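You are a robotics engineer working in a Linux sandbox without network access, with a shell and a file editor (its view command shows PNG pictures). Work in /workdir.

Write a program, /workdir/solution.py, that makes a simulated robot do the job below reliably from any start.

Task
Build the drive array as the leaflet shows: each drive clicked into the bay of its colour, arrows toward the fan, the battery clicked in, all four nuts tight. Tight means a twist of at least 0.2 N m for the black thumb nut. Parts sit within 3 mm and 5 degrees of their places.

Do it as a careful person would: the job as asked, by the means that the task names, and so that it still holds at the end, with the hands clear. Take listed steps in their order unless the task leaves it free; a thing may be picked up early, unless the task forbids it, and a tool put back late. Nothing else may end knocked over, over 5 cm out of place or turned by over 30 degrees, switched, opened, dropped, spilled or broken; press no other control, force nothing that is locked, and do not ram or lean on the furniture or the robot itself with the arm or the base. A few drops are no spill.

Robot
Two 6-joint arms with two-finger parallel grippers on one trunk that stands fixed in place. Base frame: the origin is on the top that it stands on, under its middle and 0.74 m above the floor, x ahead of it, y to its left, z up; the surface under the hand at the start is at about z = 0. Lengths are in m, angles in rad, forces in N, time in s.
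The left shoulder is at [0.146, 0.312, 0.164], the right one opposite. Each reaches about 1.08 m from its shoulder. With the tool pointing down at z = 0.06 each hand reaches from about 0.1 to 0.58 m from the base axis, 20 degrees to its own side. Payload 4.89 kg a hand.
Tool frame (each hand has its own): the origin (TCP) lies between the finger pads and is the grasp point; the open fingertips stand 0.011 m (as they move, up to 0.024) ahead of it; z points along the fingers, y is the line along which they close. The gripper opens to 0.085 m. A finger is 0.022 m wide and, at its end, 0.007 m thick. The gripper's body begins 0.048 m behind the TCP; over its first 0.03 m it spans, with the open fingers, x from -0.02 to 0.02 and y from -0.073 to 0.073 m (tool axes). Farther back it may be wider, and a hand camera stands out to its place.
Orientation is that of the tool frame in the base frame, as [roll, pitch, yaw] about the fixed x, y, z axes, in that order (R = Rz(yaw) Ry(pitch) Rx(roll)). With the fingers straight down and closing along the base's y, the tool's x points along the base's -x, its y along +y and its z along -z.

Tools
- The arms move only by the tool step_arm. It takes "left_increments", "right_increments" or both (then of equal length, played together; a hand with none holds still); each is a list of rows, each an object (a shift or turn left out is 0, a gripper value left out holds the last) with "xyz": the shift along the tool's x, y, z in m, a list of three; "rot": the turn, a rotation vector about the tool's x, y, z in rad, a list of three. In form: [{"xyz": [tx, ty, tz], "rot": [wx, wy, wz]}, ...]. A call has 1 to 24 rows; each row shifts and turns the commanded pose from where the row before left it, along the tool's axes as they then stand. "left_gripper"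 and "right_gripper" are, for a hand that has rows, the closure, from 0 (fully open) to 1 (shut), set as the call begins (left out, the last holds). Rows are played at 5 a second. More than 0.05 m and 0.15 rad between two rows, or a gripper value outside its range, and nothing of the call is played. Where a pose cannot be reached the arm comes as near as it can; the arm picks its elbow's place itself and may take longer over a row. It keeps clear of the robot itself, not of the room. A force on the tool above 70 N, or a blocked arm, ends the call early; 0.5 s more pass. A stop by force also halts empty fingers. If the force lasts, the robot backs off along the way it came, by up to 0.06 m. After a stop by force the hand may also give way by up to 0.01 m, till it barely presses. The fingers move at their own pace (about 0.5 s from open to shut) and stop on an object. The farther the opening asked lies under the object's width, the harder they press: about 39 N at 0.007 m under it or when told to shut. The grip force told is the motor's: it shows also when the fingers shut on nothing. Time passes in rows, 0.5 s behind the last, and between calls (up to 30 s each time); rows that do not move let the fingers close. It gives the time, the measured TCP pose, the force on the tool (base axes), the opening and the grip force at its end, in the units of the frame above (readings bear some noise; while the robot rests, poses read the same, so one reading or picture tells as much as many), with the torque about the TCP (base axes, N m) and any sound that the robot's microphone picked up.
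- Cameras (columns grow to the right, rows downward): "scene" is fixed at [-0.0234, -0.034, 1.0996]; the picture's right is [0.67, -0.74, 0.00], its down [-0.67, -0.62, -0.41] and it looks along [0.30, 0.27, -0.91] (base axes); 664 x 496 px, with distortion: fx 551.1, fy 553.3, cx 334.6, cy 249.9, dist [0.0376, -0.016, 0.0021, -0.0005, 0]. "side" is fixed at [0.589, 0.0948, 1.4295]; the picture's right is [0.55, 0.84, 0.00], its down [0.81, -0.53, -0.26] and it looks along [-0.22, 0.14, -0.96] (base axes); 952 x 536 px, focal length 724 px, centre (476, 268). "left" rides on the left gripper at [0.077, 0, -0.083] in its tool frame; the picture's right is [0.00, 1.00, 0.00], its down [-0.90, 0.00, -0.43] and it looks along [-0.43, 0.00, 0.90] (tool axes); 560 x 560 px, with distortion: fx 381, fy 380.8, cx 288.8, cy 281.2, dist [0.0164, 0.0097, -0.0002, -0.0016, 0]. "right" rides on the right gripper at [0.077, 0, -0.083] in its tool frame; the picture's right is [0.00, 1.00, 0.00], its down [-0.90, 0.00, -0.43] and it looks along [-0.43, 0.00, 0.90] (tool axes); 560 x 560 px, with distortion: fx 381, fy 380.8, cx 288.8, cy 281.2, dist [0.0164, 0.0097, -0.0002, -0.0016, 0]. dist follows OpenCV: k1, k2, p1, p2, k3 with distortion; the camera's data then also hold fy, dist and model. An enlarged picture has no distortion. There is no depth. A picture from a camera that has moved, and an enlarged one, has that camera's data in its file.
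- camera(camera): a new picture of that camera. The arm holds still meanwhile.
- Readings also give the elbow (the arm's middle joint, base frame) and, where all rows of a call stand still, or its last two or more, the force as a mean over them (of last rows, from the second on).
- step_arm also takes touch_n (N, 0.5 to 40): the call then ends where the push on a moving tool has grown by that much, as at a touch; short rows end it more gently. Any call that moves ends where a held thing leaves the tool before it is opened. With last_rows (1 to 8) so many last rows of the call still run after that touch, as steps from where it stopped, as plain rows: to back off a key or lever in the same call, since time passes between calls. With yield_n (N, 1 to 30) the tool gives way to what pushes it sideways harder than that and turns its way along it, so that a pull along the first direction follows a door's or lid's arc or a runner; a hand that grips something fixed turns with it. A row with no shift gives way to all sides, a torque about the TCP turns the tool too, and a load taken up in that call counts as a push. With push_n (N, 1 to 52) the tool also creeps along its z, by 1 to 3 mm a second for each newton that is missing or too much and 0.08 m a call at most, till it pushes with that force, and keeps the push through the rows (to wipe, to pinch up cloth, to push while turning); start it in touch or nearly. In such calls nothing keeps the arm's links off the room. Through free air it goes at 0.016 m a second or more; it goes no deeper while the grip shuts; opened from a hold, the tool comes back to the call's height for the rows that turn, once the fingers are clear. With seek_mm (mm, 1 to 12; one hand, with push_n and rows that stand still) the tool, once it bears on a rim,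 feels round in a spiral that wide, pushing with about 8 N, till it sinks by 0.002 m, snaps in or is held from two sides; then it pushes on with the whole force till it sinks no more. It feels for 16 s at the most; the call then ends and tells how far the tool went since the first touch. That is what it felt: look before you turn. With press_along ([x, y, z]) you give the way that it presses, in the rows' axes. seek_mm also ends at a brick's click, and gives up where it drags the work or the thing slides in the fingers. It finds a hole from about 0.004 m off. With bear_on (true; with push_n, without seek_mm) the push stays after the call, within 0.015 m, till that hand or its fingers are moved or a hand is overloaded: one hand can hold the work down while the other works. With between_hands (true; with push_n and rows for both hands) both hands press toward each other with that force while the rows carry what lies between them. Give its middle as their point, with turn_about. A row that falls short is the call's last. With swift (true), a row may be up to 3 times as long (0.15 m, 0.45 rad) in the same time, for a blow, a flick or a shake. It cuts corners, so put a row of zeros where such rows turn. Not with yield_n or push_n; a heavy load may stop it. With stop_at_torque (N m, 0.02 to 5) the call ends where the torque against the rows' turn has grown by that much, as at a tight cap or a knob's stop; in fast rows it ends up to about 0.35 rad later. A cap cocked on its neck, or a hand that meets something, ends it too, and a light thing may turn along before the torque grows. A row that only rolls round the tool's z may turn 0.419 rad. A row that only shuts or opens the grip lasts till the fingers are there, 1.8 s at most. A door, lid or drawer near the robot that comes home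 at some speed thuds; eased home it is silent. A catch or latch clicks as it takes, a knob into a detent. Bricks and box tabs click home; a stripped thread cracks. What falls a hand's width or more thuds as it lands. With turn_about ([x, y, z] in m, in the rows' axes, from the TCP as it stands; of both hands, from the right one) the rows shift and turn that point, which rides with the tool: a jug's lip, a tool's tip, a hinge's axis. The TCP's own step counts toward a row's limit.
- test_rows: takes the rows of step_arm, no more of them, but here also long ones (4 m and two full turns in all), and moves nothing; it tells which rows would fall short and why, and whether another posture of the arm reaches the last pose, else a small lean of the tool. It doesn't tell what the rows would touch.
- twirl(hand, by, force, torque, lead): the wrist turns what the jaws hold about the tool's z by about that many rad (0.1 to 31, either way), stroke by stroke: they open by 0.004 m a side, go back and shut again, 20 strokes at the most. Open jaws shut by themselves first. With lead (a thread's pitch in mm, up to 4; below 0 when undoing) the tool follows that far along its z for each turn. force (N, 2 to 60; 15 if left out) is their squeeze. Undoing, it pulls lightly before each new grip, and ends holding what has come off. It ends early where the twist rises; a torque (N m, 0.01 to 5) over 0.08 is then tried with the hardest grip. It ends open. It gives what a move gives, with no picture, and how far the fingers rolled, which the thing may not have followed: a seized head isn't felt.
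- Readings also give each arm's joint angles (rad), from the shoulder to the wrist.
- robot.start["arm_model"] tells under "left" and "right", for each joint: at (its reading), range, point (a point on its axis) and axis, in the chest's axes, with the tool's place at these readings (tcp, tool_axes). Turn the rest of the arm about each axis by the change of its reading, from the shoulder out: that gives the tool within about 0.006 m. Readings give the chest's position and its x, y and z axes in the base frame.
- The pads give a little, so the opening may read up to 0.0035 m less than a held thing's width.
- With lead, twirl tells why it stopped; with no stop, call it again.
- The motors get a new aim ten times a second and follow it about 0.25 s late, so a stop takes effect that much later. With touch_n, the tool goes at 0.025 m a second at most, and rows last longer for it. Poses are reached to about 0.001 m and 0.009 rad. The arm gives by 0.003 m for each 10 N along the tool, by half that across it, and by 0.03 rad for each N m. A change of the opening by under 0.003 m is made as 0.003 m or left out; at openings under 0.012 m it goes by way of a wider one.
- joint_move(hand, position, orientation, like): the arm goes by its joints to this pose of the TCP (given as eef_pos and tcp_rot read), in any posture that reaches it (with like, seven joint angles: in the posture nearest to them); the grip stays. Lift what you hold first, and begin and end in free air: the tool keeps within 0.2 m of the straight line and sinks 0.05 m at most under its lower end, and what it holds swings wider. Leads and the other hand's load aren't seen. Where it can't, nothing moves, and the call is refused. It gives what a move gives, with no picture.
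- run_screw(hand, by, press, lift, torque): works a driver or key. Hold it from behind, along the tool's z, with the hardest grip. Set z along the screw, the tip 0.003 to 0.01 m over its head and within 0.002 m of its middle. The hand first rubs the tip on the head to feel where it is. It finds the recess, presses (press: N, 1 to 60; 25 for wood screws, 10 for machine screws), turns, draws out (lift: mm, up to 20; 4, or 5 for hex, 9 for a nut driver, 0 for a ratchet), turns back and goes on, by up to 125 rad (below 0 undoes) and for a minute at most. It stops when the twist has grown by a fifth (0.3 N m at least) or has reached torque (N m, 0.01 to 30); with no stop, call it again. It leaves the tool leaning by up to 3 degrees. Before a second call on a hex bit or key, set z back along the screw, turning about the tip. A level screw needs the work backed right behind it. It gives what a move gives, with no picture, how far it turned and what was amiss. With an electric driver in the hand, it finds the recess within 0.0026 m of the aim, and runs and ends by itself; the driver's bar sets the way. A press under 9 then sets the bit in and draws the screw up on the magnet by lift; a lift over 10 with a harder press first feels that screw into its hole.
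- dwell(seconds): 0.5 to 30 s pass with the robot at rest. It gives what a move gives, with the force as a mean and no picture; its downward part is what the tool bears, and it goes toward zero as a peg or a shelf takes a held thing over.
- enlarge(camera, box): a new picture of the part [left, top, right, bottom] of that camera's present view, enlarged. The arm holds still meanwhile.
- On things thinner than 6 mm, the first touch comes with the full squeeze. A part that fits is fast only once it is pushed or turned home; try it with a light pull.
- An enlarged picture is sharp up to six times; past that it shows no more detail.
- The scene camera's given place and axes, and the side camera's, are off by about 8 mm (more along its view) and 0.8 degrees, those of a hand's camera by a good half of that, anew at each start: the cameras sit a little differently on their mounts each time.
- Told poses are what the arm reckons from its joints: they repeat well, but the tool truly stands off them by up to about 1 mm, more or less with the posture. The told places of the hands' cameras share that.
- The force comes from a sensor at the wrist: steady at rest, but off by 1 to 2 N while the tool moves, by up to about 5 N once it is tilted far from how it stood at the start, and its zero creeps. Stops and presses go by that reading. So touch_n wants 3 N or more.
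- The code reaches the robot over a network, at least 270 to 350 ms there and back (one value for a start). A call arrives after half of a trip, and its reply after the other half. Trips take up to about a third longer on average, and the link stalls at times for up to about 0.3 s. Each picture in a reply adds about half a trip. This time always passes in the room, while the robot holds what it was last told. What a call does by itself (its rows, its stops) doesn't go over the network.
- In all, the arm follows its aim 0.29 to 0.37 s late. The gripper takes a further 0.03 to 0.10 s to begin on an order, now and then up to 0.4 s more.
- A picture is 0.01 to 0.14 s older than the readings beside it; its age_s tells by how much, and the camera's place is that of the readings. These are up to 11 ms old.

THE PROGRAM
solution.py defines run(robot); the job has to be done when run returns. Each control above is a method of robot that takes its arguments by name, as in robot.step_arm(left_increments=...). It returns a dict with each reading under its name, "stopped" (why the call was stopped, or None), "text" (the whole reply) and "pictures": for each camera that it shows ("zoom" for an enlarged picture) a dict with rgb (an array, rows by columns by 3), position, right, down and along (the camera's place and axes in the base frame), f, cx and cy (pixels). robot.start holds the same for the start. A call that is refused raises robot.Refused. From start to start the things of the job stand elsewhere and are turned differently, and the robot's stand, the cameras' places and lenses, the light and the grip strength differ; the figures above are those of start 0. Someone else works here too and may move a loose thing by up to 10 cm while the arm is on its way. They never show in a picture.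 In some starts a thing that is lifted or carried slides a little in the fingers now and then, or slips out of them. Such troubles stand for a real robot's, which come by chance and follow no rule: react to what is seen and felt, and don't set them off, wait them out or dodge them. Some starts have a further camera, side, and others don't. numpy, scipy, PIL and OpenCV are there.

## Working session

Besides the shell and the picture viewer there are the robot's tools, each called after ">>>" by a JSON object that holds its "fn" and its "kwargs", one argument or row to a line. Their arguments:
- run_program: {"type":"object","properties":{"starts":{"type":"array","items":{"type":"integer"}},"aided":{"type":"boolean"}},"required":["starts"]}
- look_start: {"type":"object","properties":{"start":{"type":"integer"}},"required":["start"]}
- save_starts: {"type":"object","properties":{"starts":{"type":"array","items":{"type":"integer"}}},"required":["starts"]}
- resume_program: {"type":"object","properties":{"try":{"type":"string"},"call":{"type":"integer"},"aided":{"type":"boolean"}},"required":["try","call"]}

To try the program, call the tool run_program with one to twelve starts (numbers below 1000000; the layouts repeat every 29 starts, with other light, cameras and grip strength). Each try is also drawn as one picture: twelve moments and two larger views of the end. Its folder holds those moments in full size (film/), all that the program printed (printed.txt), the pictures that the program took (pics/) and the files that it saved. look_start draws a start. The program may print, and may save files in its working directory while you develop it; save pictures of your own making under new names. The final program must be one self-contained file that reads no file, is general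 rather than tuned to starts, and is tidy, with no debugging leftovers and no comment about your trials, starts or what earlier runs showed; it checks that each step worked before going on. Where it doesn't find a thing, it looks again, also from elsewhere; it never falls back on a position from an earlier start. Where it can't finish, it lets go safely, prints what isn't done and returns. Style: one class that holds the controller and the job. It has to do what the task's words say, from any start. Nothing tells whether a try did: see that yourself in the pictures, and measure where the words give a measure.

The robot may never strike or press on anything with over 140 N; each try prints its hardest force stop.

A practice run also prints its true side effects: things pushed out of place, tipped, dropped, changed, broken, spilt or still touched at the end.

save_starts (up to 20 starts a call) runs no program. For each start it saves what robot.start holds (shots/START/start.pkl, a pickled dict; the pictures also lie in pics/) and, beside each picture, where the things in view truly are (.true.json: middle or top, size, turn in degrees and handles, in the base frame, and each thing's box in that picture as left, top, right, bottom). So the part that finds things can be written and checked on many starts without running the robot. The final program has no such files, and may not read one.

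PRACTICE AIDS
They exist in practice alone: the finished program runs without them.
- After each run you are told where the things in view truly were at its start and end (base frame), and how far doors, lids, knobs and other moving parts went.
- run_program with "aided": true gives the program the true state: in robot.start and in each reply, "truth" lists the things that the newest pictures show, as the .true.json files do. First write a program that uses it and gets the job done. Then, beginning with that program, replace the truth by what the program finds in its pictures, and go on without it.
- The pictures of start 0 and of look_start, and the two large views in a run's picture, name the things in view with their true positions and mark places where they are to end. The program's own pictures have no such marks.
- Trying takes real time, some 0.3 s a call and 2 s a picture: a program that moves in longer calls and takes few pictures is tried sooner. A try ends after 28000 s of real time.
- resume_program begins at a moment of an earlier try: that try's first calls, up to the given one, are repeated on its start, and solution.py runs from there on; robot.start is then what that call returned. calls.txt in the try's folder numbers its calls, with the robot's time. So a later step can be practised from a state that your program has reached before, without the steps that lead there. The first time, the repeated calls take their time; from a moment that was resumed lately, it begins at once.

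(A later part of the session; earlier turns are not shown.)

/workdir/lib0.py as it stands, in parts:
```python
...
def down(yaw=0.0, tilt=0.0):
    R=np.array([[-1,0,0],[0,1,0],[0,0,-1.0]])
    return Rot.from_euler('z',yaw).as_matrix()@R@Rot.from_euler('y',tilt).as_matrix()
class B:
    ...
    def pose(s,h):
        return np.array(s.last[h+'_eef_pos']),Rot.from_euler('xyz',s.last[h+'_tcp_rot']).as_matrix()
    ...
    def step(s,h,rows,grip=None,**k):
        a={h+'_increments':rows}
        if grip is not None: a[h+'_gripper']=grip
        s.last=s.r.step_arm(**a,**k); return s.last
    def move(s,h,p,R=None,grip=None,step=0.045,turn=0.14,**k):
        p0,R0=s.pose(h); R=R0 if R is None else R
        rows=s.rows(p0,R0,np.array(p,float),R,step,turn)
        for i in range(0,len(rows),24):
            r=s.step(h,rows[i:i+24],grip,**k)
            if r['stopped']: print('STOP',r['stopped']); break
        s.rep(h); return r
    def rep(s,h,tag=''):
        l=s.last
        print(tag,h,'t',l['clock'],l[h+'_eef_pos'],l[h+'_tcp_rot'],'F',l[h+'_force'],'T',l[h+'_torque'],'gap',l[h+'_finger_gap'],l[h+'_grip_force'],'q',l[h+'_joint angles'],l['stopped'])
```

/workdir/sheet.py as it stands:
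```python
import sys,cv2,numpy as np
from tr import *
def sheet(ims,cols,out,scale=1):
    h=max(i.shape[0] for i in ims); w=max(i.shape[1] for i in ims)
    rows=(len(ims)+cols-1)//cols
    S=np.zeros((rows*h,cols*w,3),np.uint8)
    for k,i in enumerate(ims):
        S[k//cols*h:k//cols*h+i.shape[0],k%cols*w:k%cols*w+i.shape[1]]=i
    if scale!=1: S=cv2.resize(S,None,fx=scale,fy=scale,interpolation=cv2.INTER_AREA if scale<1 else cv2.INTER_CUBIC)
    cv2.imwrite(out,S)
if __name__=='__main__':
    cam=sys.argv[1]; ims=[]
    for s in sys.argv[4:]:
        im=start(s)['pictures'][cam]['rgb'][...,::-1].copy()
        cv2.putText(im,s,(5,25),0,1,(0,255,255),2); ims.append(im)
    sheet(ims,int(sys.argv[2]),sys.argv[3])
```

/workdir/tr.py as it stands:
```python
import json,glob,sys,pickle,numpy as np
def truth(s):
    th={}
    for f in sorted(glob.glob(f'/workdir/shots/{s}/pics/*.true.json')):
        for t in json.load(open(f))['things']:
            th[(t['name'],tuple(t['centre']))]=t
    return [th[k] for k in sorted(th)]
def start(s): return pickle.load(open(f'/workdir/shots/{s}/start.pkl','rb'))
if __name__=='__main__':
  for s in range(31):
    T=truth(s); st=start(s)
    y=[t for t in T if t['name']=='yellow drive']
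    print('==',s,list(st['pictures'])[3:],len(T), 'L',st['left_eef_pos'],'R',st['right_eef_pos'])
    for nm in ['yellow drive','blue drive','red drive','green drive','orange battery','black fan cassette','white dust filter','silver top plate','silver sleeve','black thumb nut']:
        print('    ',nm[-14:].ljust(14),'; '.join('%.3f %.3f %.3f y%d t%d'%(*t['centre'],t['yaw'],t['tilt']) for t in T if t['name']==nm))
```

```bash
cd /workdir; ls -R runs/003_start1; cat runs/003_start1/calls.txt | cut -c1-200; head -c 1500 runs/003_start1/printed.txt
```

```text
runs/003_start1:
calls.txt
film
film.png
pics
printed.txt
solution.py

runs/003_start1/film:
00_0s.png
01_0s.png
02_5s.png
03_5s.png
04_11s.png
05_11s.png
06_18s.png
07_18s.png
08_19s.png
09_19s.png
10_19s.png
11_19s.png

runs/003_start1/pics:
000_left.json
000_left.png
000_right.json
000_right.png
000_scene.json
000_scene.png
000_side.json
000_side.png
005_left.json
005_left.png
006_zoom.json
006_zoom.png
007_zoom.json
007_zoom.png
008_zoom.json
008_zoom.png
009_zoom.json
009_zoom.png
011_left.json
011_left.png
012_zoom.json
012_zoom.png
015_left.json
015_left.png
019_right.json
019_right.png
020_scene.json
020_scene.png
1 1.7 s step_arm
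2 3.5 s step_arm
3 5.4 s step_arm
4 5.8 s camera
5 6.3 s enlarge
6 6.8 s enlarge
7 7.3 s enlarge
8 7.8 s enlarge
9 9.9 s step_arm
10 10.3 s camera
11 10.8 s enlarge
12 13.2 s step_arm
13 13.6 s camera
14 15.5 s step_arm
15 17.9 s step_arm
16 18.2 s camera
17 18.7 s camera
 left t 1.7 [0.4002, 0.2, 0.3301] [3.14, 0.002, -3.14] F [0.1, -0.2, 0.1] T [0.04, 0.01, 0.0] gap 0.0853 0.0 q [0.239, -0.262, 0.0, 1.84, 1.58, 1.573, 0.239] None
clock: 1.7
left_eef_pos: [0.4002, 0.2, 0.3301]
left_tcp_rot: [3.14, 0.002, -3.14]
left_force: [0.1, -0.2, 0.1]
left_torque: [0.04, 0.01, 0.0]
left_finger_gap: 0.0853
left_grip_force: 0.0
left_joint angles: [0.239, -0.262, 0.0, 1.84, 1.58, 1.573, 0.239]
left_elbow: [-0.0491, 0.4389, 0.5751]
right_eef_pos: [0.6033, -0.3387, 0.2783]
right_tcp_rot: [-3.142, 0.0, -3.138]
right_force: [-0.1, 0.7, -0.2]
right_torque: [-0.08, -0.02, 0.01]
right_finger_gap: 0.0853
right_grip_force: 0.1
right_joint angles: [-0.098, 0.11, 0.0, 1.63, 1.74, 1.571, -0.099]
right_elbow: [0.107, -0.4181, 0.586]
left joints allow a turn about the tool's z of: [3.142, -2.793]
chest position: [0.0001, 0.0001, 0.1642]
chest axes: [[1.0, 0.0001, 0.0], [-0.0001, 1.0, 0.0], [0.0, 0.0, 1.0]]
dict_keys(['stopped', 'text', 'clock', 'left_eef_pos', 'left_tcp_rot', 'left_force', 'left_torque', 'left_finger_gap', 'left_grip_force', 'left_joint angles', 'left_elbow', 'right_eef_pos', 'right_tcp_rot', 'right_force', 'right_torque', 'right_finger_gap', 'right_grip_force', 'right_joint angles', 'right_elbow', "left joints allow a turn about the tool's z of", 'chest position', 'chest axes', 'truth', 'pictures'])
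 right t 3.5 [0.4497, -0.3994, 0.2999] [3.14, 0.005, -3.14] F [0.5, 0.5, 0.8] T [-0.06, 0.1, 0.0] gap 0.0853 0.0 q [-0.3, -0.3, 0.0, 1.944, 1.648, 1.567, -0
```

View /workdir/runs/003_start1/film.png

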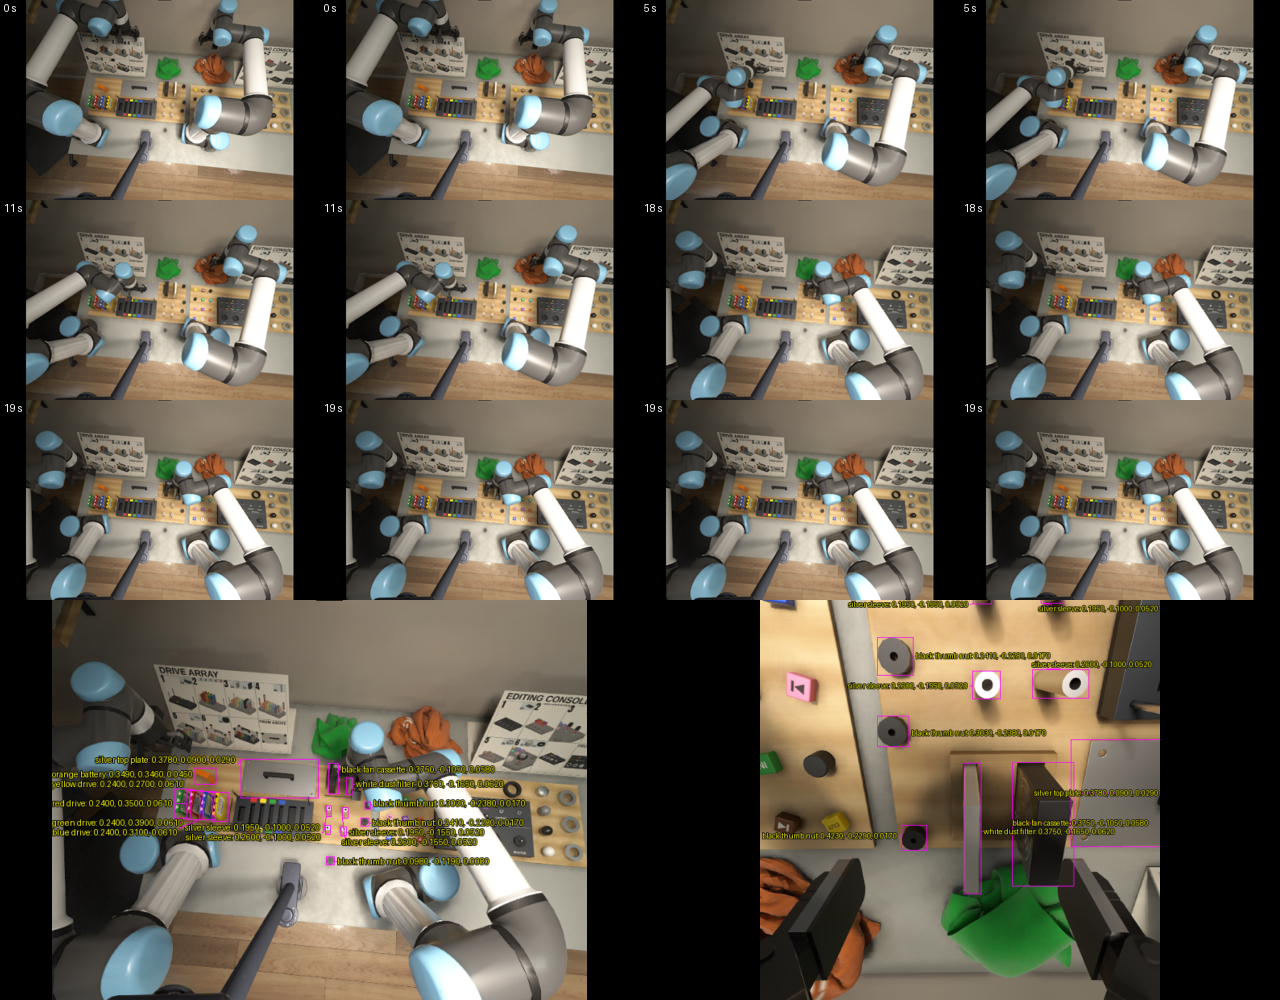

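```bash
cd /workdir; cat > sh2.py <<'E'
import sys,cv2,os
from sheet import sheet
# usage: sh2.py out cols scale rot180 files...
ims=[]
for f in sys.argv[5:]:
    im=cv2.imread(f)
    if sys.argv[4]=='1': im=im[::-1,::-1].copy()
    cv2.putText(im,os.path.basename(f)[:-4],(3,14),0,0.5,(0,255,255),1); ims.append(im)
sheet(ims,int(sys.argv[2]),sys.argv[1],float(sys.argv[3]))
E
P=runs/003_start1/pics; python3 sh2.py v/a.png 3 1 1 $P/005_left.png $P/009_zoom.png $P/008_zoom.png $P/011_left.png $P/007_zoom.png $P/006_zoom.png;  python3 sh2.py v/b.png 3 1.1 1 $P/015_left.png $P/012_zoom.png $P/019_right.png
```

```text
(no output)
```

View /workdir/v/a.png

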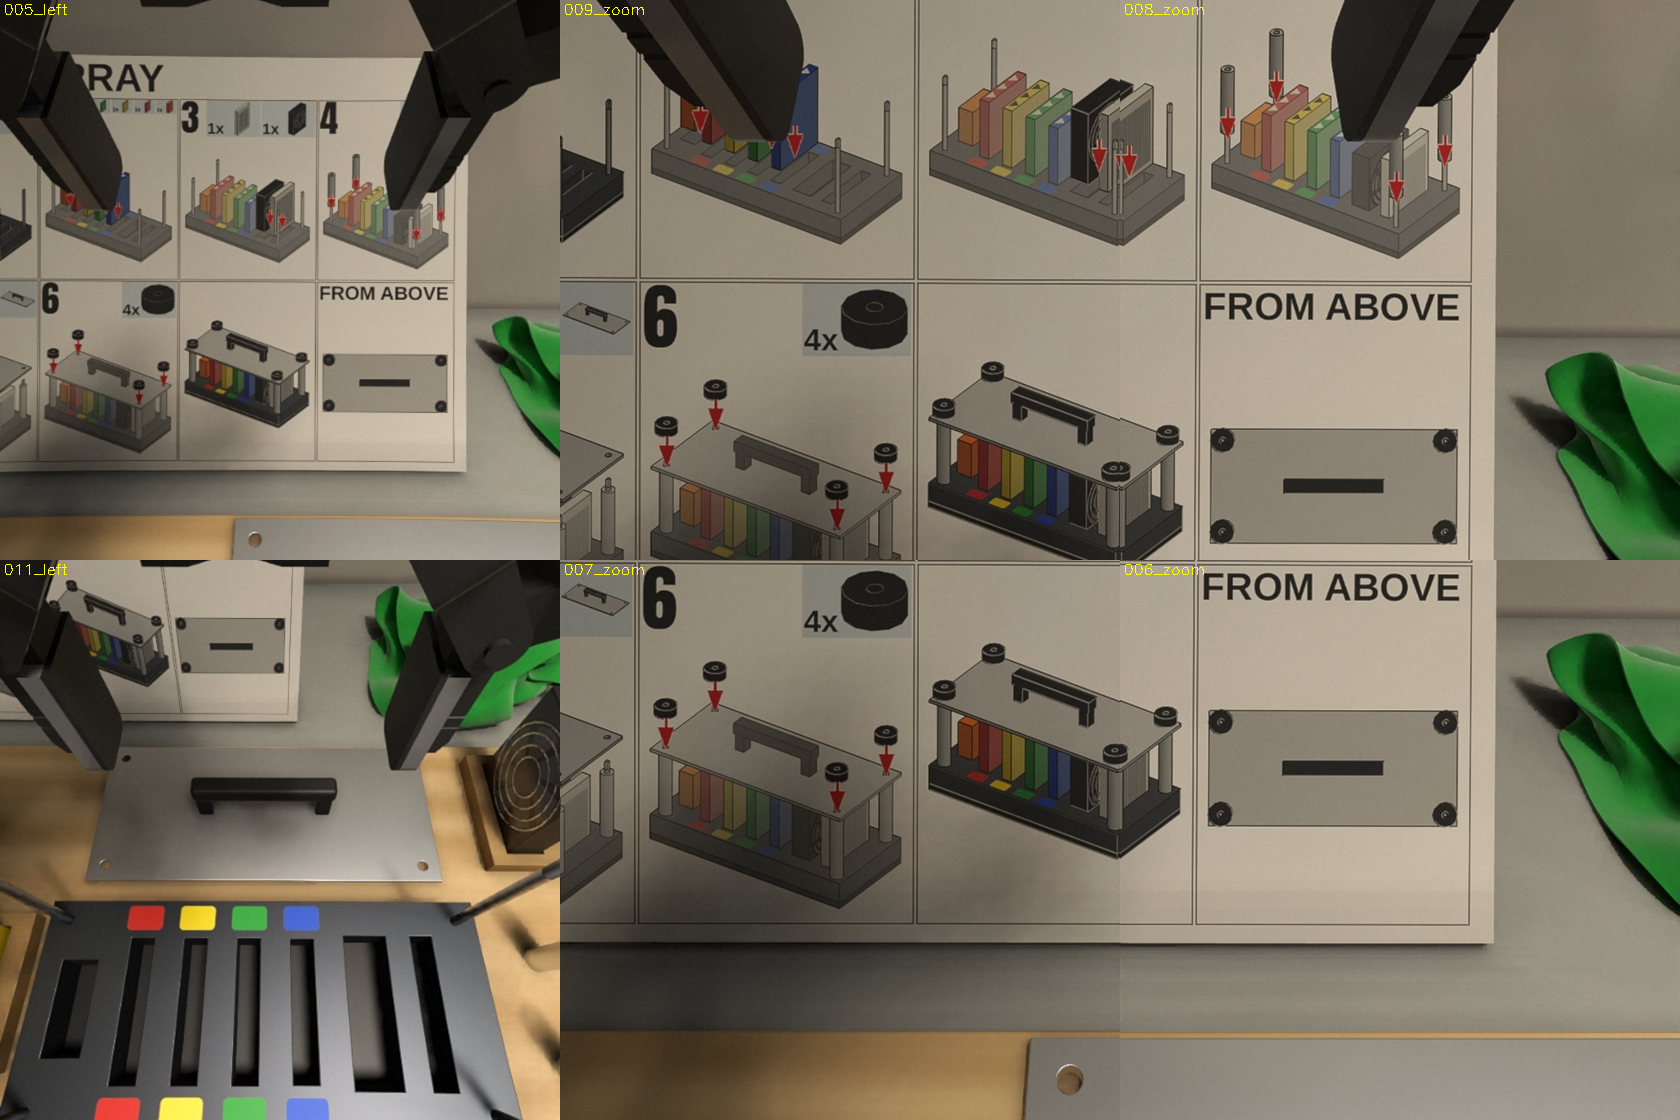

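View /workdir/v/b.png

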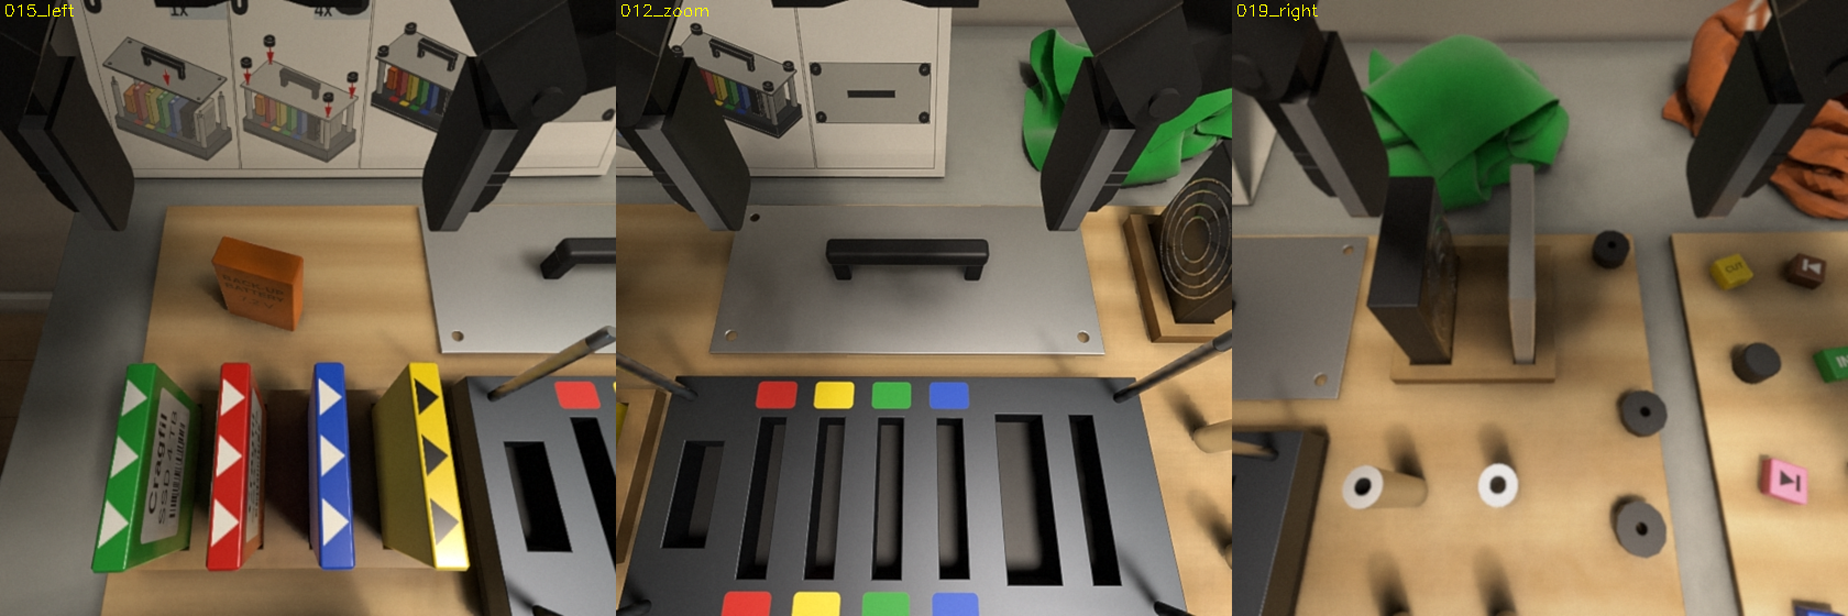

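```bash
cd /workdir; cat > e2.py <<'E'
import pickle
def run(robot):
    b=B(robot); pics=[]
    def shot(h,box=None):
        r=robot.camera(camera=h) if box is None else robot.enlarge(camera=h,box=box)
        p=list(r['pictures'].values())[0]; p=dict(p); p['hand']=h; p['pose']=b.pose(h); pics.append(p)
    b.move('right',[0.45,-0.4,0.3],down(0,0))
    b.move('left',[0.27,0.09,0.22],down(0,0))
    for i in range(3): b.step('left',[{}]); b.rep('left','zero')
    for i in range(4): b.move('left',[0.27,0.09,0.22],down(0,0))
    for i in range(4): b.step('left',[{'xyz':[0,0.0003,0]}]); b.rep('left','y+0.3')
    for i in range(4): b.step('left',[{'rot':[0.002,0,0]}]); b.rep('left','rx')
    for i in range(2): b.step('left',[{'xyz':[0,0,0.002]},{},{}]); b.rep('left','z')
    print(b.last['text'])
    for h,yaws in (('left',[0,0.8,1.57,-0.8,-1.57]),('right',[0,0.8,1.57,2.4,-0.8,-1.57])):
        for yaw in yaws:
            b.move(h,[0.24+0.03*np.cos(yaw),0.09+0.03*np.sin(yaw),0.24],down(yaw,0))
            shot(h,[0,0,560,560])
            for box in ([0,0,280,280],[280,0,560,280],[0,180,280,460],[280,180,560,460]): shot(h,box)
        b.move(h,[0.24,0.09,0.26],down(0,0))
        if h=='left': b.move(h,[0.42,0.45,0.33],down(0,0))
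    pickle.dump(pics,open('cal.pkl','wb'))
E
cat lib0.py e2.py > solution.py
```

```text
(no output)
```

>>> {"fn": "run_program", "kwargs": {
  "starts": [1]
}}

```text
start 1: the program ran to its end; ended at 88 s after 88 calls; force stops 0; side effects: none; picture: runs/004_start1/film.png
truly, at the start (base frame, m): black fan cassette middle [0.375, -0.105, 0.058], turned -90.0 degrees; white dust filter middle [0.375, -0.165, 0.062], turned -90.0 degrees; silver top plate middle [0.378, 0.09, 0.029], turned -90.0 degrees; silver sleeve middle [0.195, -0.1, 0.052], turned -90.0 degrees; silver sleeve middle [0.195, -0.155, 0.052], turned -90.0 degrees; silver sleeve middle [0.26, -0.1, 0.052], turned -90.0 degrees; silver sleeve middle [0.26, -0.155, 0.052], turned -90.0 degrees; red drive middle [0.24, 0.35, 0.061], turned -90.0 degrees; yellow drive middle [0.24, 0.27, 0.061], turned -90.0 degrees; green drive middle [0.24, 0.39, 0.061], turned -90.0 degrees; blue drive middle [0.24, 0.31, 0.061], turned -90.0 degrees; orange battery middle [0.349, 0.346, 0.045], turned 162.0 degrees; black thumb nut middle [0.098, -0.119, 0.008], turned -149.0 degrees; black thumb nut middle [0.423, -0.229, 0.017], turned 137.0 degrees; black thumb nut middle [0.241, -0.228, 0.017], turned -116.0 degrees; black thumb nut middle [0.303, -0.238, 0.017], turned -73.0 degrees
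truly, at the end (base frame, m): black fan cassette middle [0.375, -0.105, 0.058], turned -90.0 degrees; white dust filter middle [0.375, -0.165, 0.062], turned -90.0 degrees; silver top plate middle [0.378, 0.09, 0.029], turned -90.0 degrees; silver sleeve middle [0.195, -0.1, 0.052], turned -90.0 degrees; silver sleeve middle [0.195, -0.155, 0.052], turned -90.0 degrees; silver sleeve middle [0.26, -0.1, 0.052], turned -90.0 degrees; silver sleeve middle [0.26, -0.155, 0.052], turned -90.0 degrees; red drive middle [0.24, 0.35, 0.061], turned -90.0 degrees; yellow drive middle [0.24, 0.27, 0.061], turned -90.0 degrees; green drive middle [0.24, 0.39, 0.061], turned -90.0 degrees; blue drive middle [0.24, 0.31, 0.061], turned -90.0 degrees; orange battery middle [0.349, 0.346, 0.045], turned 162.0 degrees; black thumb nut middle [0.098, -0.119, 0.008], turned -149.0 degrees; black thumb nut middle [0.423, -0.229, 0.017], turned 137.0 degrees; black thumb nut middle [0.241, -0.228, 0.017], turned -116.0 degrees; black thumb nut middle [0.303, -0.238, 0.017], turned -73.0 degrees
1, 0.1642]
chest axes: [[1.0, 0.0, 0.0], [0.0, 1.0, 0.0], [0.0, 0.0, 1.0]]
 left t 25.9 [0.27, 0.09, 0.2402] [-3.138, -0.001, 3.141] F [-0.1, -0.3, -0.1] T [0.06, -0.01, -0.01] gap 0.0853 0.1 q [0.653, -0.272, 0.0, 2.077, 1.805, 1.567, 0.653] None
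 left t 30.6 [0.2607, 0.1114, 0.24] [3.137, 0.002, -2.339] F [0.2, -0.2, 0.0] T [0.05, 0.02, -0.01] gap 0.0853 0.1 q [0.623, -0.332, 0.0, 2.117, 1.778, 1.574, 1.426] None
 left t 35.3 [0.2399, 0.1201, 0.2401] [3.14, 0.002, -1.571] F [-0.2, -0.2, 0.3] T [0.05, -0.03, 0.0] gap 0.0853 0.1 q [0.637, -0.389, 0.0, 2.152, 1.759, 1.571, 2.208] None
 left t 42.5 [0.2612, 0.0688, 0.2403] [-3.138, 0.0, 2.34] F [-0.2, -0.1, -0.3] T [0.02, -0.01, -0.01] gap 0.0853 0.0 q [0.712, -0.234, 0.0, 2.049, 1.815, 1.567, -0.089] None
 left t 47.2 [0.2399, 0.0599, 0.2397] [3.138, -0.002, 1.569] F [0.3, 0.3, -0.3] T [-0.02, 0.07, -0.01] gap 0.0853 0.1 q [0.77, -0.239, 0.0, 2.056, 1.817, 1.574, -0.801] None
 left t 53.1 [0.2396, 0.0907, 0.2603] [-3.138, -0.003, -3.14] F [0.3, -0.8, 0.1] T [0.13, 0.04, -0.02] gap 0.0853 0.2 q [0.703, -0.328, 0.0, 2.063, 1.735, 1.566, 0.705] None
 left t 56.1 [0.4203, 0.4498, 0.3315] [-3.138, -0.001, -3.141] F [-0.2, -0.2, 0.1] T [0.03, -0.03, -0.01] gap 0.0853 0.0 q [-0.464, -0.375, 0.0, 1.909, 1.532, 1.569, -0.464] None
 right t 59.5 [0.2715, 0.0903, 0.2394] [-3.135, 0.003, 3.135] F [0.0, 0.1, 0.3] T [-0.01, -0.01, 0.01] gap 0.0853 0.0 q [0.935, 0.14, 0.0, 1.698, 1.834, 1.578, 0.942] None
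 right t 64.3 [0.2611, 0.1118, 0.2404] [-3.141, 0.002, -2.342] F [-0.2, -0.4, -0.3] T [0.06, -0.06, 0.02] gap 0.0853 0.0 q [0.97, 0.173, 0.0, 1.656, 1.831, 1.571, 0.171] None
 right t 69.0 [0.2407, 0.12, 0.2397] [3.141, 0.002, -1.567] F [0.2, 0.1, 0.4] T [0.0, 0.03, 0.01] gap 0.0853 0.0 q [1.011, 0.175, 0.0, 1.656, 1.833, 1.571, -0.564] None
 right t 73.8 [0.2177, 0.1101, 0.2406] [-3.14, 0.002, -0.742] F [0.1, 0.9, 0.4] T [-0.13, 0.01, 0.03] gap 0.0853 0.1 q [1.035, 0.136, 0.0, 1.7, 1.84, 1.569, -1.365] None
 right t 80.0 [0.2394, 0.0883, 0.2402] [-3.136, 0.003, 0.899] F [-0.1, 0.1, 0.1] T [-0.04, -0.01, 0.02] gap 0.0853 0.0 q [0.979, 0.106, 0.0, 1.733, 1.836, 1.566, -3.061] None
 right t 83.8 [0.2394, 0.0883, 0.2402] [3.14, -0.002, 0.897] F [-0.6, 0.7, 0.3] T [-0.14, -0.09, 0.02] gap 0.0853 0.0 q [0.981, 0.105, 0.0, 1.737, 1.843, 1.573, -3.058] None
 right t 87.6 [0.2384, 0.0892, 0.2403] [3.135, 0.004, 0.904] F [-0.3, 0.3, -0.1] T [-0.05, -0.06, 0.01] gap 0.0853 0.2 q [0.986, 0.108, 0.0, 1.73, 1.836, 1.578, -3.06] None
```

```bash
cd /workdir; ls runs runs/004*; cut -c1-230 runs/004*/printed.txt
```

```text
runs:
003_start1
004_start1

runs/004_start1:
cal.pkl
calls.txt
film
film.png
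pics
printed.txt
solution.py
 right t 1.7 [0.4503, -0.3996, 0.3004] [3.14, 0.004, -3.14] F [1.0, 0.4, 1.0] T [-0.06, 0.14, 0.01] gap 0.0853 0.1 q [-0.298, -0.298, 0.0, 1.941, 1.646, 1.567, -0.302] None
 left t 4.1 [0.2692, 0.0899, 0.2205] [3.138, 0.005, -3.14] F [0.0, -0.5, -0.2] T [0.08, 0.01, -0.02] gap 0.0853 0.1 q [0.66, -0.257, 0.0, 2.119, 1.864, 1.576, 0.66] None
zero left t 5.2 [0.2695, 0.0896, 0.2203] [3.138, 0.002, -3.14] F [0.0, -0.5, -0.1] T [0.09, 0.0, -0.02] gap 0.0853 0.1 q [0.658, -0.257, 0.0, 2.119, 1.862, 1.574, 0.658] None
zero left t 6.4 [0.2695, 0.0896, 0.2203] [3.138, 0.002, -3.14] F [0.1, -0.4, -0.1] T [0.06, 0.01, -0.01] gap 0.0853 0.0 q [0.658, -0.257, 0.0, 2.119, 1.862, 1.574, 0.658] None
zero left t 7.6 [0.2695, 0.0896, 0.2203] [3.138, 0.002, -3.14] F [0.2, -0.4, 0.2] T [0.08, 0.03, -0.02] gap 0.0853 0.1 q [0.658, -0.257, 0.0, 2.119, 1.862, 1.574, 0.658] None
 left t 8.7 [0.2709, 0.0901, 0.2202] [-3.136, 0.002, -3.14] F [0.2, -0.8, -0.2] T [0.11, 0.02, -0.02] gap 0.0853 0.0 q [0.651, -0.26, 0.0, 2.122, 1.869, 1.567, 0.651] None
 left t 9.9 [0.27, 0.0901, 0.2191] [3.138, -0.007, -3.14] F [0.1, -0.4, -0.3] T [0.07, 0.02, -0.03] gap 0.0853 0.1 q [0.653, -0.253, 0.0, 2.117, 1.857, 1.569, 0.654] None
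 left t 11.1 [0.2698, 0.0899, 0.2201] [3.138, 0.002, 3.135] F [0.6, -0.4, -0.1] T [0.07, 0.07, -0.01] gap 0.0853 0.1 q [0.658, -0.257, 0.0, 2.119, 1.862, 1.574, 0.649] None
 left t 12.3 [0.2698, 0.09, 0.2201] [-3.136, 0.002, -3.139] F [0.7, -0.3, 0.0] T [0.06, 0.09, -0.01] gap 0.0853 0.0 q [0.653, -0.26, 0.0, 2.124, 1.869, 1.567, 0.654] None
y+0.3 left t 13.4 [0.2698, 0.09, 0.2201] [-3.136, 0.002, -3.139] F [0.4, -0.5, 0.2] T [0.09, 0.05, -0.01] gap 0.0853 0.0 q [0.653, -0.26, 0.0, 2.124, 1.868, 1.567, 0.654] None
y+0.3 left t 14.6 [0.2696, 0.0911, 0.22] [-3.136, 0.002, -3.139] F [0.7, -0.3, 0.2] T [0.04, 0.09, -0.01] gap 0.0853 0.2 q [0.651, -0.264, 0.0, 2.126, 1.868, 1.567, 0.651] None
y+0.3 left t 15.8 [0.2696, 0.091, 0.22] [-3.136, 0.002, -3.139] F [0.6, -0.5, 0.1] T [0.08, 0.08, -0.02] gap 0.0853 0.1 q [0.651, -0.264, 0.0, 2.126, 1.868, 1.567, 0.651] None
y+0.3 left t 16.9 [0.2696, 0.091, 0.22] [-3.136, 0.002, -3.139] F [0.7, -0.5, -0.1] T [0.08, 0.09, -0.01] gap 0.0853 0.1 q [0.651, -0.264, 0.0, 2.126, 1.868, 1.567, 0.651] None
rx left t 18.1 [0.2696, 0.091, 0.22] [-3.136, 0.002, -3.139] F [0.7, -0.4, 0.2] T [0.07, 0.1, -0.01] gap 0.0853 0.1 q [0.651, -0.264, 0.0, 2.126, 1.868, 1.567, 0.651] None
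rx left t 19.3 [0.2696, 0.091, 0.22] [-3.136, 0.002, -3.139] F [0.7, -0.3, 0.0] T [0.04, 0.1, -0.01] gap 0.0853 0.1 q [0.651, -0.264, 0.0, 2.126, 1.868, 1.567, 0.651] None
rx left t 20.4 [0.2697, 0.0911, 0.2199] [-3.128, 0.003, -3.14] F [0.3, -0.4, 0.2] T [0.05, 0.03, 0.0] gap 0.0853 0.0 q [0.646, -0.269, 0.0, 2.131, 1.873, 1.562, 0.648] None
rx left t 21.6 [0.2696, 0.0911, 0.22] [-3.128, 0.003, -3.14] F [0.1, -0.5, 0.0] T [0.07, 0.01, -0.01] gap 0.0853 0.0 q [0.646, -0.269, 0.0, 2.131, 1.873, 1.56, 0.648] None
z left t 23.2 [0.2696, 0.0914, 0.2182] [-3.128, 0.003, -3.14] F [0.2, -0.4, 0.3] T [0.07, 0.01, -0.01] gap 0.0853 0.2 q [0.646, -0.267, 0.0, 2.135, 1.88, 1.56, 0.648] None
z left t 24.8 [0.2697, 0.0913, 0.2163] [-3.128, 0.003, -3.14] F [-0.1, -0.3, 0.2] T [0.04, -0.01, 0.01] gap 0.0853 0.0 q [0.646, -0.265, 0.0, 2.138, 1.885, 1.56, 0.648] None
clock: 24.8
left_eef_pos: [0.2697, 0.0913, 0.2163]
left_tcp_rot: [-3.128, 0.003, -3.14]
left_force: [-0.1, -0.3, 0.2]
left_mean force: [0.04, -0.37, 0.22]
left_torque: [0.04, -0.01, 0.01]
left_finger_gap: 0.0853
left_grip_force: 0.0
left_joint angles: [0.646, -0.265, 0.0, 2.138, 1.885, 1.56, 0.648]
left_elbow: [-0.033, 0.4819, 0.5739]
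right_eef_pos: [0.4502, -0.3996, 0.3003]
right_tcp_rot: [3.141, 0.0, -3.138]
right_force: [0.5, 0.4, 0.4]
right_mean force: [0.42, 0.43, 0.39]
right_torque: [-0.04, 0.05, 0.02]
right_finger_gap: 0.0853
right_grip_force: 0.1
right_joint angles: [-0.297, -0.297, 0.0, 1.939, 1.644, 1.571, -0.3]
right_elbow: [-0.0569, -0.3771, 0.571]
left joints allow a turn about the tool's z of: [3.665, -2.269]
chest position: [0.0001, 0.0001, 0.1642]
chest axes: [[1.0, 0.0, 0.0], [0.0, 1.0, 0.0], [0.0, 0.0, 1.0]]
 left t 25.9 [0.27, 0.09, 0.2402] [-3.138, -0.001, 3.141] F [-0.1, -0.3, -0.1] T [0.06, -0.01, -0.01] gap 0.0853 0.1 q [0.653, -0.272, 0.0, 2.077, 1.805, 1.567, 0.653] None
 left t 30.6 [0.2607, 0.1114, 0.24] [3.137, 0.002, -2.339] F [0.2, -0.2, 0.0] T [0.05, 0.02, -0.01] gap 0.0853 0.1 q [0.623, -0.332, 0.0, 2.117, 1.778, 1.574, 1.426] None
 left t 35.3 [0.2399, 0.1201, 0.2401] [3.14, 0.002, -1.571] F [-0.2, -0.2, 0.3] T [0.05, -0.03, 0.0] gap 0.0853 0.1 q [0.637, -0.389, 0.0, 2.152, 1.759, 1.571, 2.208] None
 left t 42.5 [0.2612, 0.0688, 0.2403] [-3.138, 0.0, 2.34] F [-0.2, -0.1, -0.3] T [0.02, -0.01, -0.01] gap 0.0853 0.0 q [0.712, -0.234, 0.0, 2.049, 1.815, 1.567, -0.089] None
 left t 47.2 [0.2399, 0.0599, 0.2397] [3.138, -0.002, 1.569] F [0.3, 0.3, -0.3] T [-0.02, 0.07, -0.01] gap 0.0853 0.1 q [0.77, -0.239, 0.0, 2.056, 1.817, 1.574, -0.801] None
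 left t 53.1 [0.2396, 0.0907, 0.2603] [-3.138, -0.003, -3.14] F [0.3, -0.8, 0.1] T [0.13, 0.04, -0.02] gap 0.0853 0.2 q [0.703, -0.328, 0.0, 2.063, 1.735, 1.566, 0.705] None
 left t 56.1 [0.4203, 0.4498, 0.3315] [-3.138, -0.001, -3.141] F [-0.2, -0.2, 0.1] T [0.03, -0.03, -0.01] gap 0.0853 0.0 q [-0.464, -0.375, 0.0, 1.909, 1.532, 1.569, -0.464] None
 right t 59.5 [0.2715, 0.0903, 0.2394] [-3.135, 0.003, 3.135] F [0.0, 0.1, 0.3] T [-0.01, -0.01, 0.01] gap 0.0853 0.0 q [0.935, 0.14, 0.0, 1.698, 1.834, 1.578, 0.942] None
 right t 64.3 [0.2611, 0.1118, 0.2404] [-3.141, 0.002, -2.342] F [-0.2, -0.4, -0.3] T [0.06, -0.06, 0.02] gap 0.0853 0.0 q [0.97, 0.173, 0.0, 1.656, 1.831, 1.571, 0.171] None
 right t 69.0 [0.2407, 0.12, 0.2397] [3.141, 0.002, -1.567] F [0.2, 0.1, 0.4] T [0.0, 0.03, 0.01] gap 0.0853 0.0 q [1.011, 0.175, 0.0, 1.656, 1.833, 1.571, -0.564] None
 right t 73.8 [0.2177, 0.1101, 0.2406] [-3.14, 0.002, -0.742] F [0.1, 0.9, 0.4] T [-0.13, 0.01, 0.03] gap 0.0853 0.1 q [1.035, 0.136, 0.0, 1.7, 1.84, 1.569, -1.365] None
 right t 80.0 [0.2394, 0.0883, 0.2402] [-3.136, 0.003, 0.899] F [-0.1, 0.1, 0.1] T [-0.04, -0.01, 0.02] gap 0.0853 0.0 q [0.979, 0.106, 0.0, 1.733, 1.836, 1.566, -3.061] None
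 right t 83.8 [0.2394, 0.0883, 0.2402] [3.14, -0.002, 0.897] F [-0.6, 0.7, 0.3] T [-0.14, -0.09, 0.02] gap 0.0853 0.0 q [0.981, 0.105, 0.0, 1.737, 1.843, 1.573, -3.058] None
 right t 87.6 [0.2384, 0.0892, 0.2403] [3.135, 0.004, 0.904] F [-0.3, 0.3, -0.1] T [-0.05, -0.06, 0.01] gap 0.0853 0.2 q [0.986, 0.108, 0.0, 1.73, 1.836, 1.578, -3.06] None
```

```bash
cd /workdir; cat > e3.py <<'E'
import pickle
def run(robot):
    b=B(robot); log=[]; rng=np.random.default_rng(0)
    h='left'
    C=list(b.pose(h))
    def go(p,R,tag,pad=2,**k):
        rows=b.rows(C[0],C[1],np.array(p),R)
        C[0]=np.array(p,float);C[1]=R
        b.step(h,rows+[{}]*pad,**k)
        log.append((tag,C[0].copy(),C[1].copy(),*b.pose(h),b.last['clock']))
    for yaw in (0,0.6):
        p=np.array([0.3,0.12,0.24])
        go(p,down(yaw),'big')
        for i in range(12):
            p=p+[0.00025,0,0]; go(p,down(yaw),'x')
        for i in range(12):
            go(p,down(yaw,0.002*i),'ry')
        for i in range(12):
            q=p+rng.uniform(-0.01,0.01,3); go(q,down(yaw),'mid')
        for i in range(8):
            q=p+rng.uniform(-0.05,0.05,3); go(q,down(yaw+rng.uniform(-.2,.2),rng.uniform(-.2,.2)),'big')
        go(p,down(yaw),'big')
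        for i in range(8):
            p=p+[0.00025,0,0]; go(p,down(yaw),'xtouch',pad=1,touch_n=10)
    pickle.dump(log,open('log.pkl','wb'))
E
cat lib0.py e3.py > solution.py
```

```text
(no output)
```

>>> {"fn": "run_program", "kwargs": {
  "starts": [1],
  "aided": true
}}

```text
start 1: the program ran to its end; ended at 173 s after 108 calls; force stops 0; side effects: none; picture: runs/005_start1/film.png
truly, at the start (base frame, m): black fan cassette middle [0.375, -0.105, 0.058], turned -90.0 degrees; white dust filter middle [0.375, -0.165, 0.062], turned -90.0 degrees; silver top plate middle [0.378, 0.09, 0.029], turned -90.0 degrees; silver sleeve middle [0.195, -0.1, 0.052], turned -90.0 degrees; silver sleeve middle [0.195, -0.155, 0.052], turned -90.0 degrees; silver sleeve middle [0.26, -0.1, 0.052], turned -90.0 degrees; silver sleeve middle [0.26, -0.155, 0.052], turned -90.0 degrees; red drive middle [0.24, 0.35, 0.061], turned -90.0 degrees; yellow drive middle [0.24, 0.27, 0.061], turned -90.0 degrees; green drive middle [0.24, 0.39, 0.061], turned -90.0 degrees; blue drive middle [0.24, 0.31, 0.061], turned -90.0 degrees; orange battery middle [0.349, 0.346, 0.045], turned 162.0 degrees; black thumb nut middle [0.098, -0.119, 0.008], turned -149.0 degrees; black thumb nut middle [0.423, -0.229, 0.017], turned 137.0 degrees; black thumb nut middle [0.241, -0.228, 0.017], turned -116.0 degrees; black thumb nut middle [0.303, -0.238, 0.017], turned -73.0 degrees
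truly, at the end (base frame, m): black fan cassette middle [0.375, -0.105, 0.058], turned -90.0 degrees; white dust filter middle [0.375, -0.165, 0.062], turned -90.0 degrees; silver top plate middle [0.378, 0.09, 0.029], turned -90.0 degrees; silver sleeve middle [0.195, -0.1, 0.052], turned -90.0 degrees; silver sleeve middle [0.195, -0.155, 0.052], turned -90.0 degrees; silver sleeve middle [0.26, -0.1, 0.052], turned -90.0 degrees; silver sleeve middle [0.26, -0.155, 0.052], turned -90.0 degrees; red drive middle [0.24, 0.35, 0.061], turned -90.0 degrees; yellow drive middle [0.24, 0.27, 0.061], turned -90.0 degrees; green drive middle [0.24, 0.39, 0.061], turned -90.0 degrees; blue drive middle [0.24, 0.31, 0.061], turned -90.0 degrees; orange battery middle [0.349, 0.346, 0.045], turned 162.0 degrees; black thumb nut middle [0.098, -0.119, 0.008], turned -149.0 degrees; black thumb nut middle [0.423, -0.229, 0.017], turned 137.0 degrees; black thumb nut middle [0.241, -0.228, 0.017], turned -116.0 degrees; black thumb nut middle [0.303, -0.238, 0.017], turned -73.0 degrees
```

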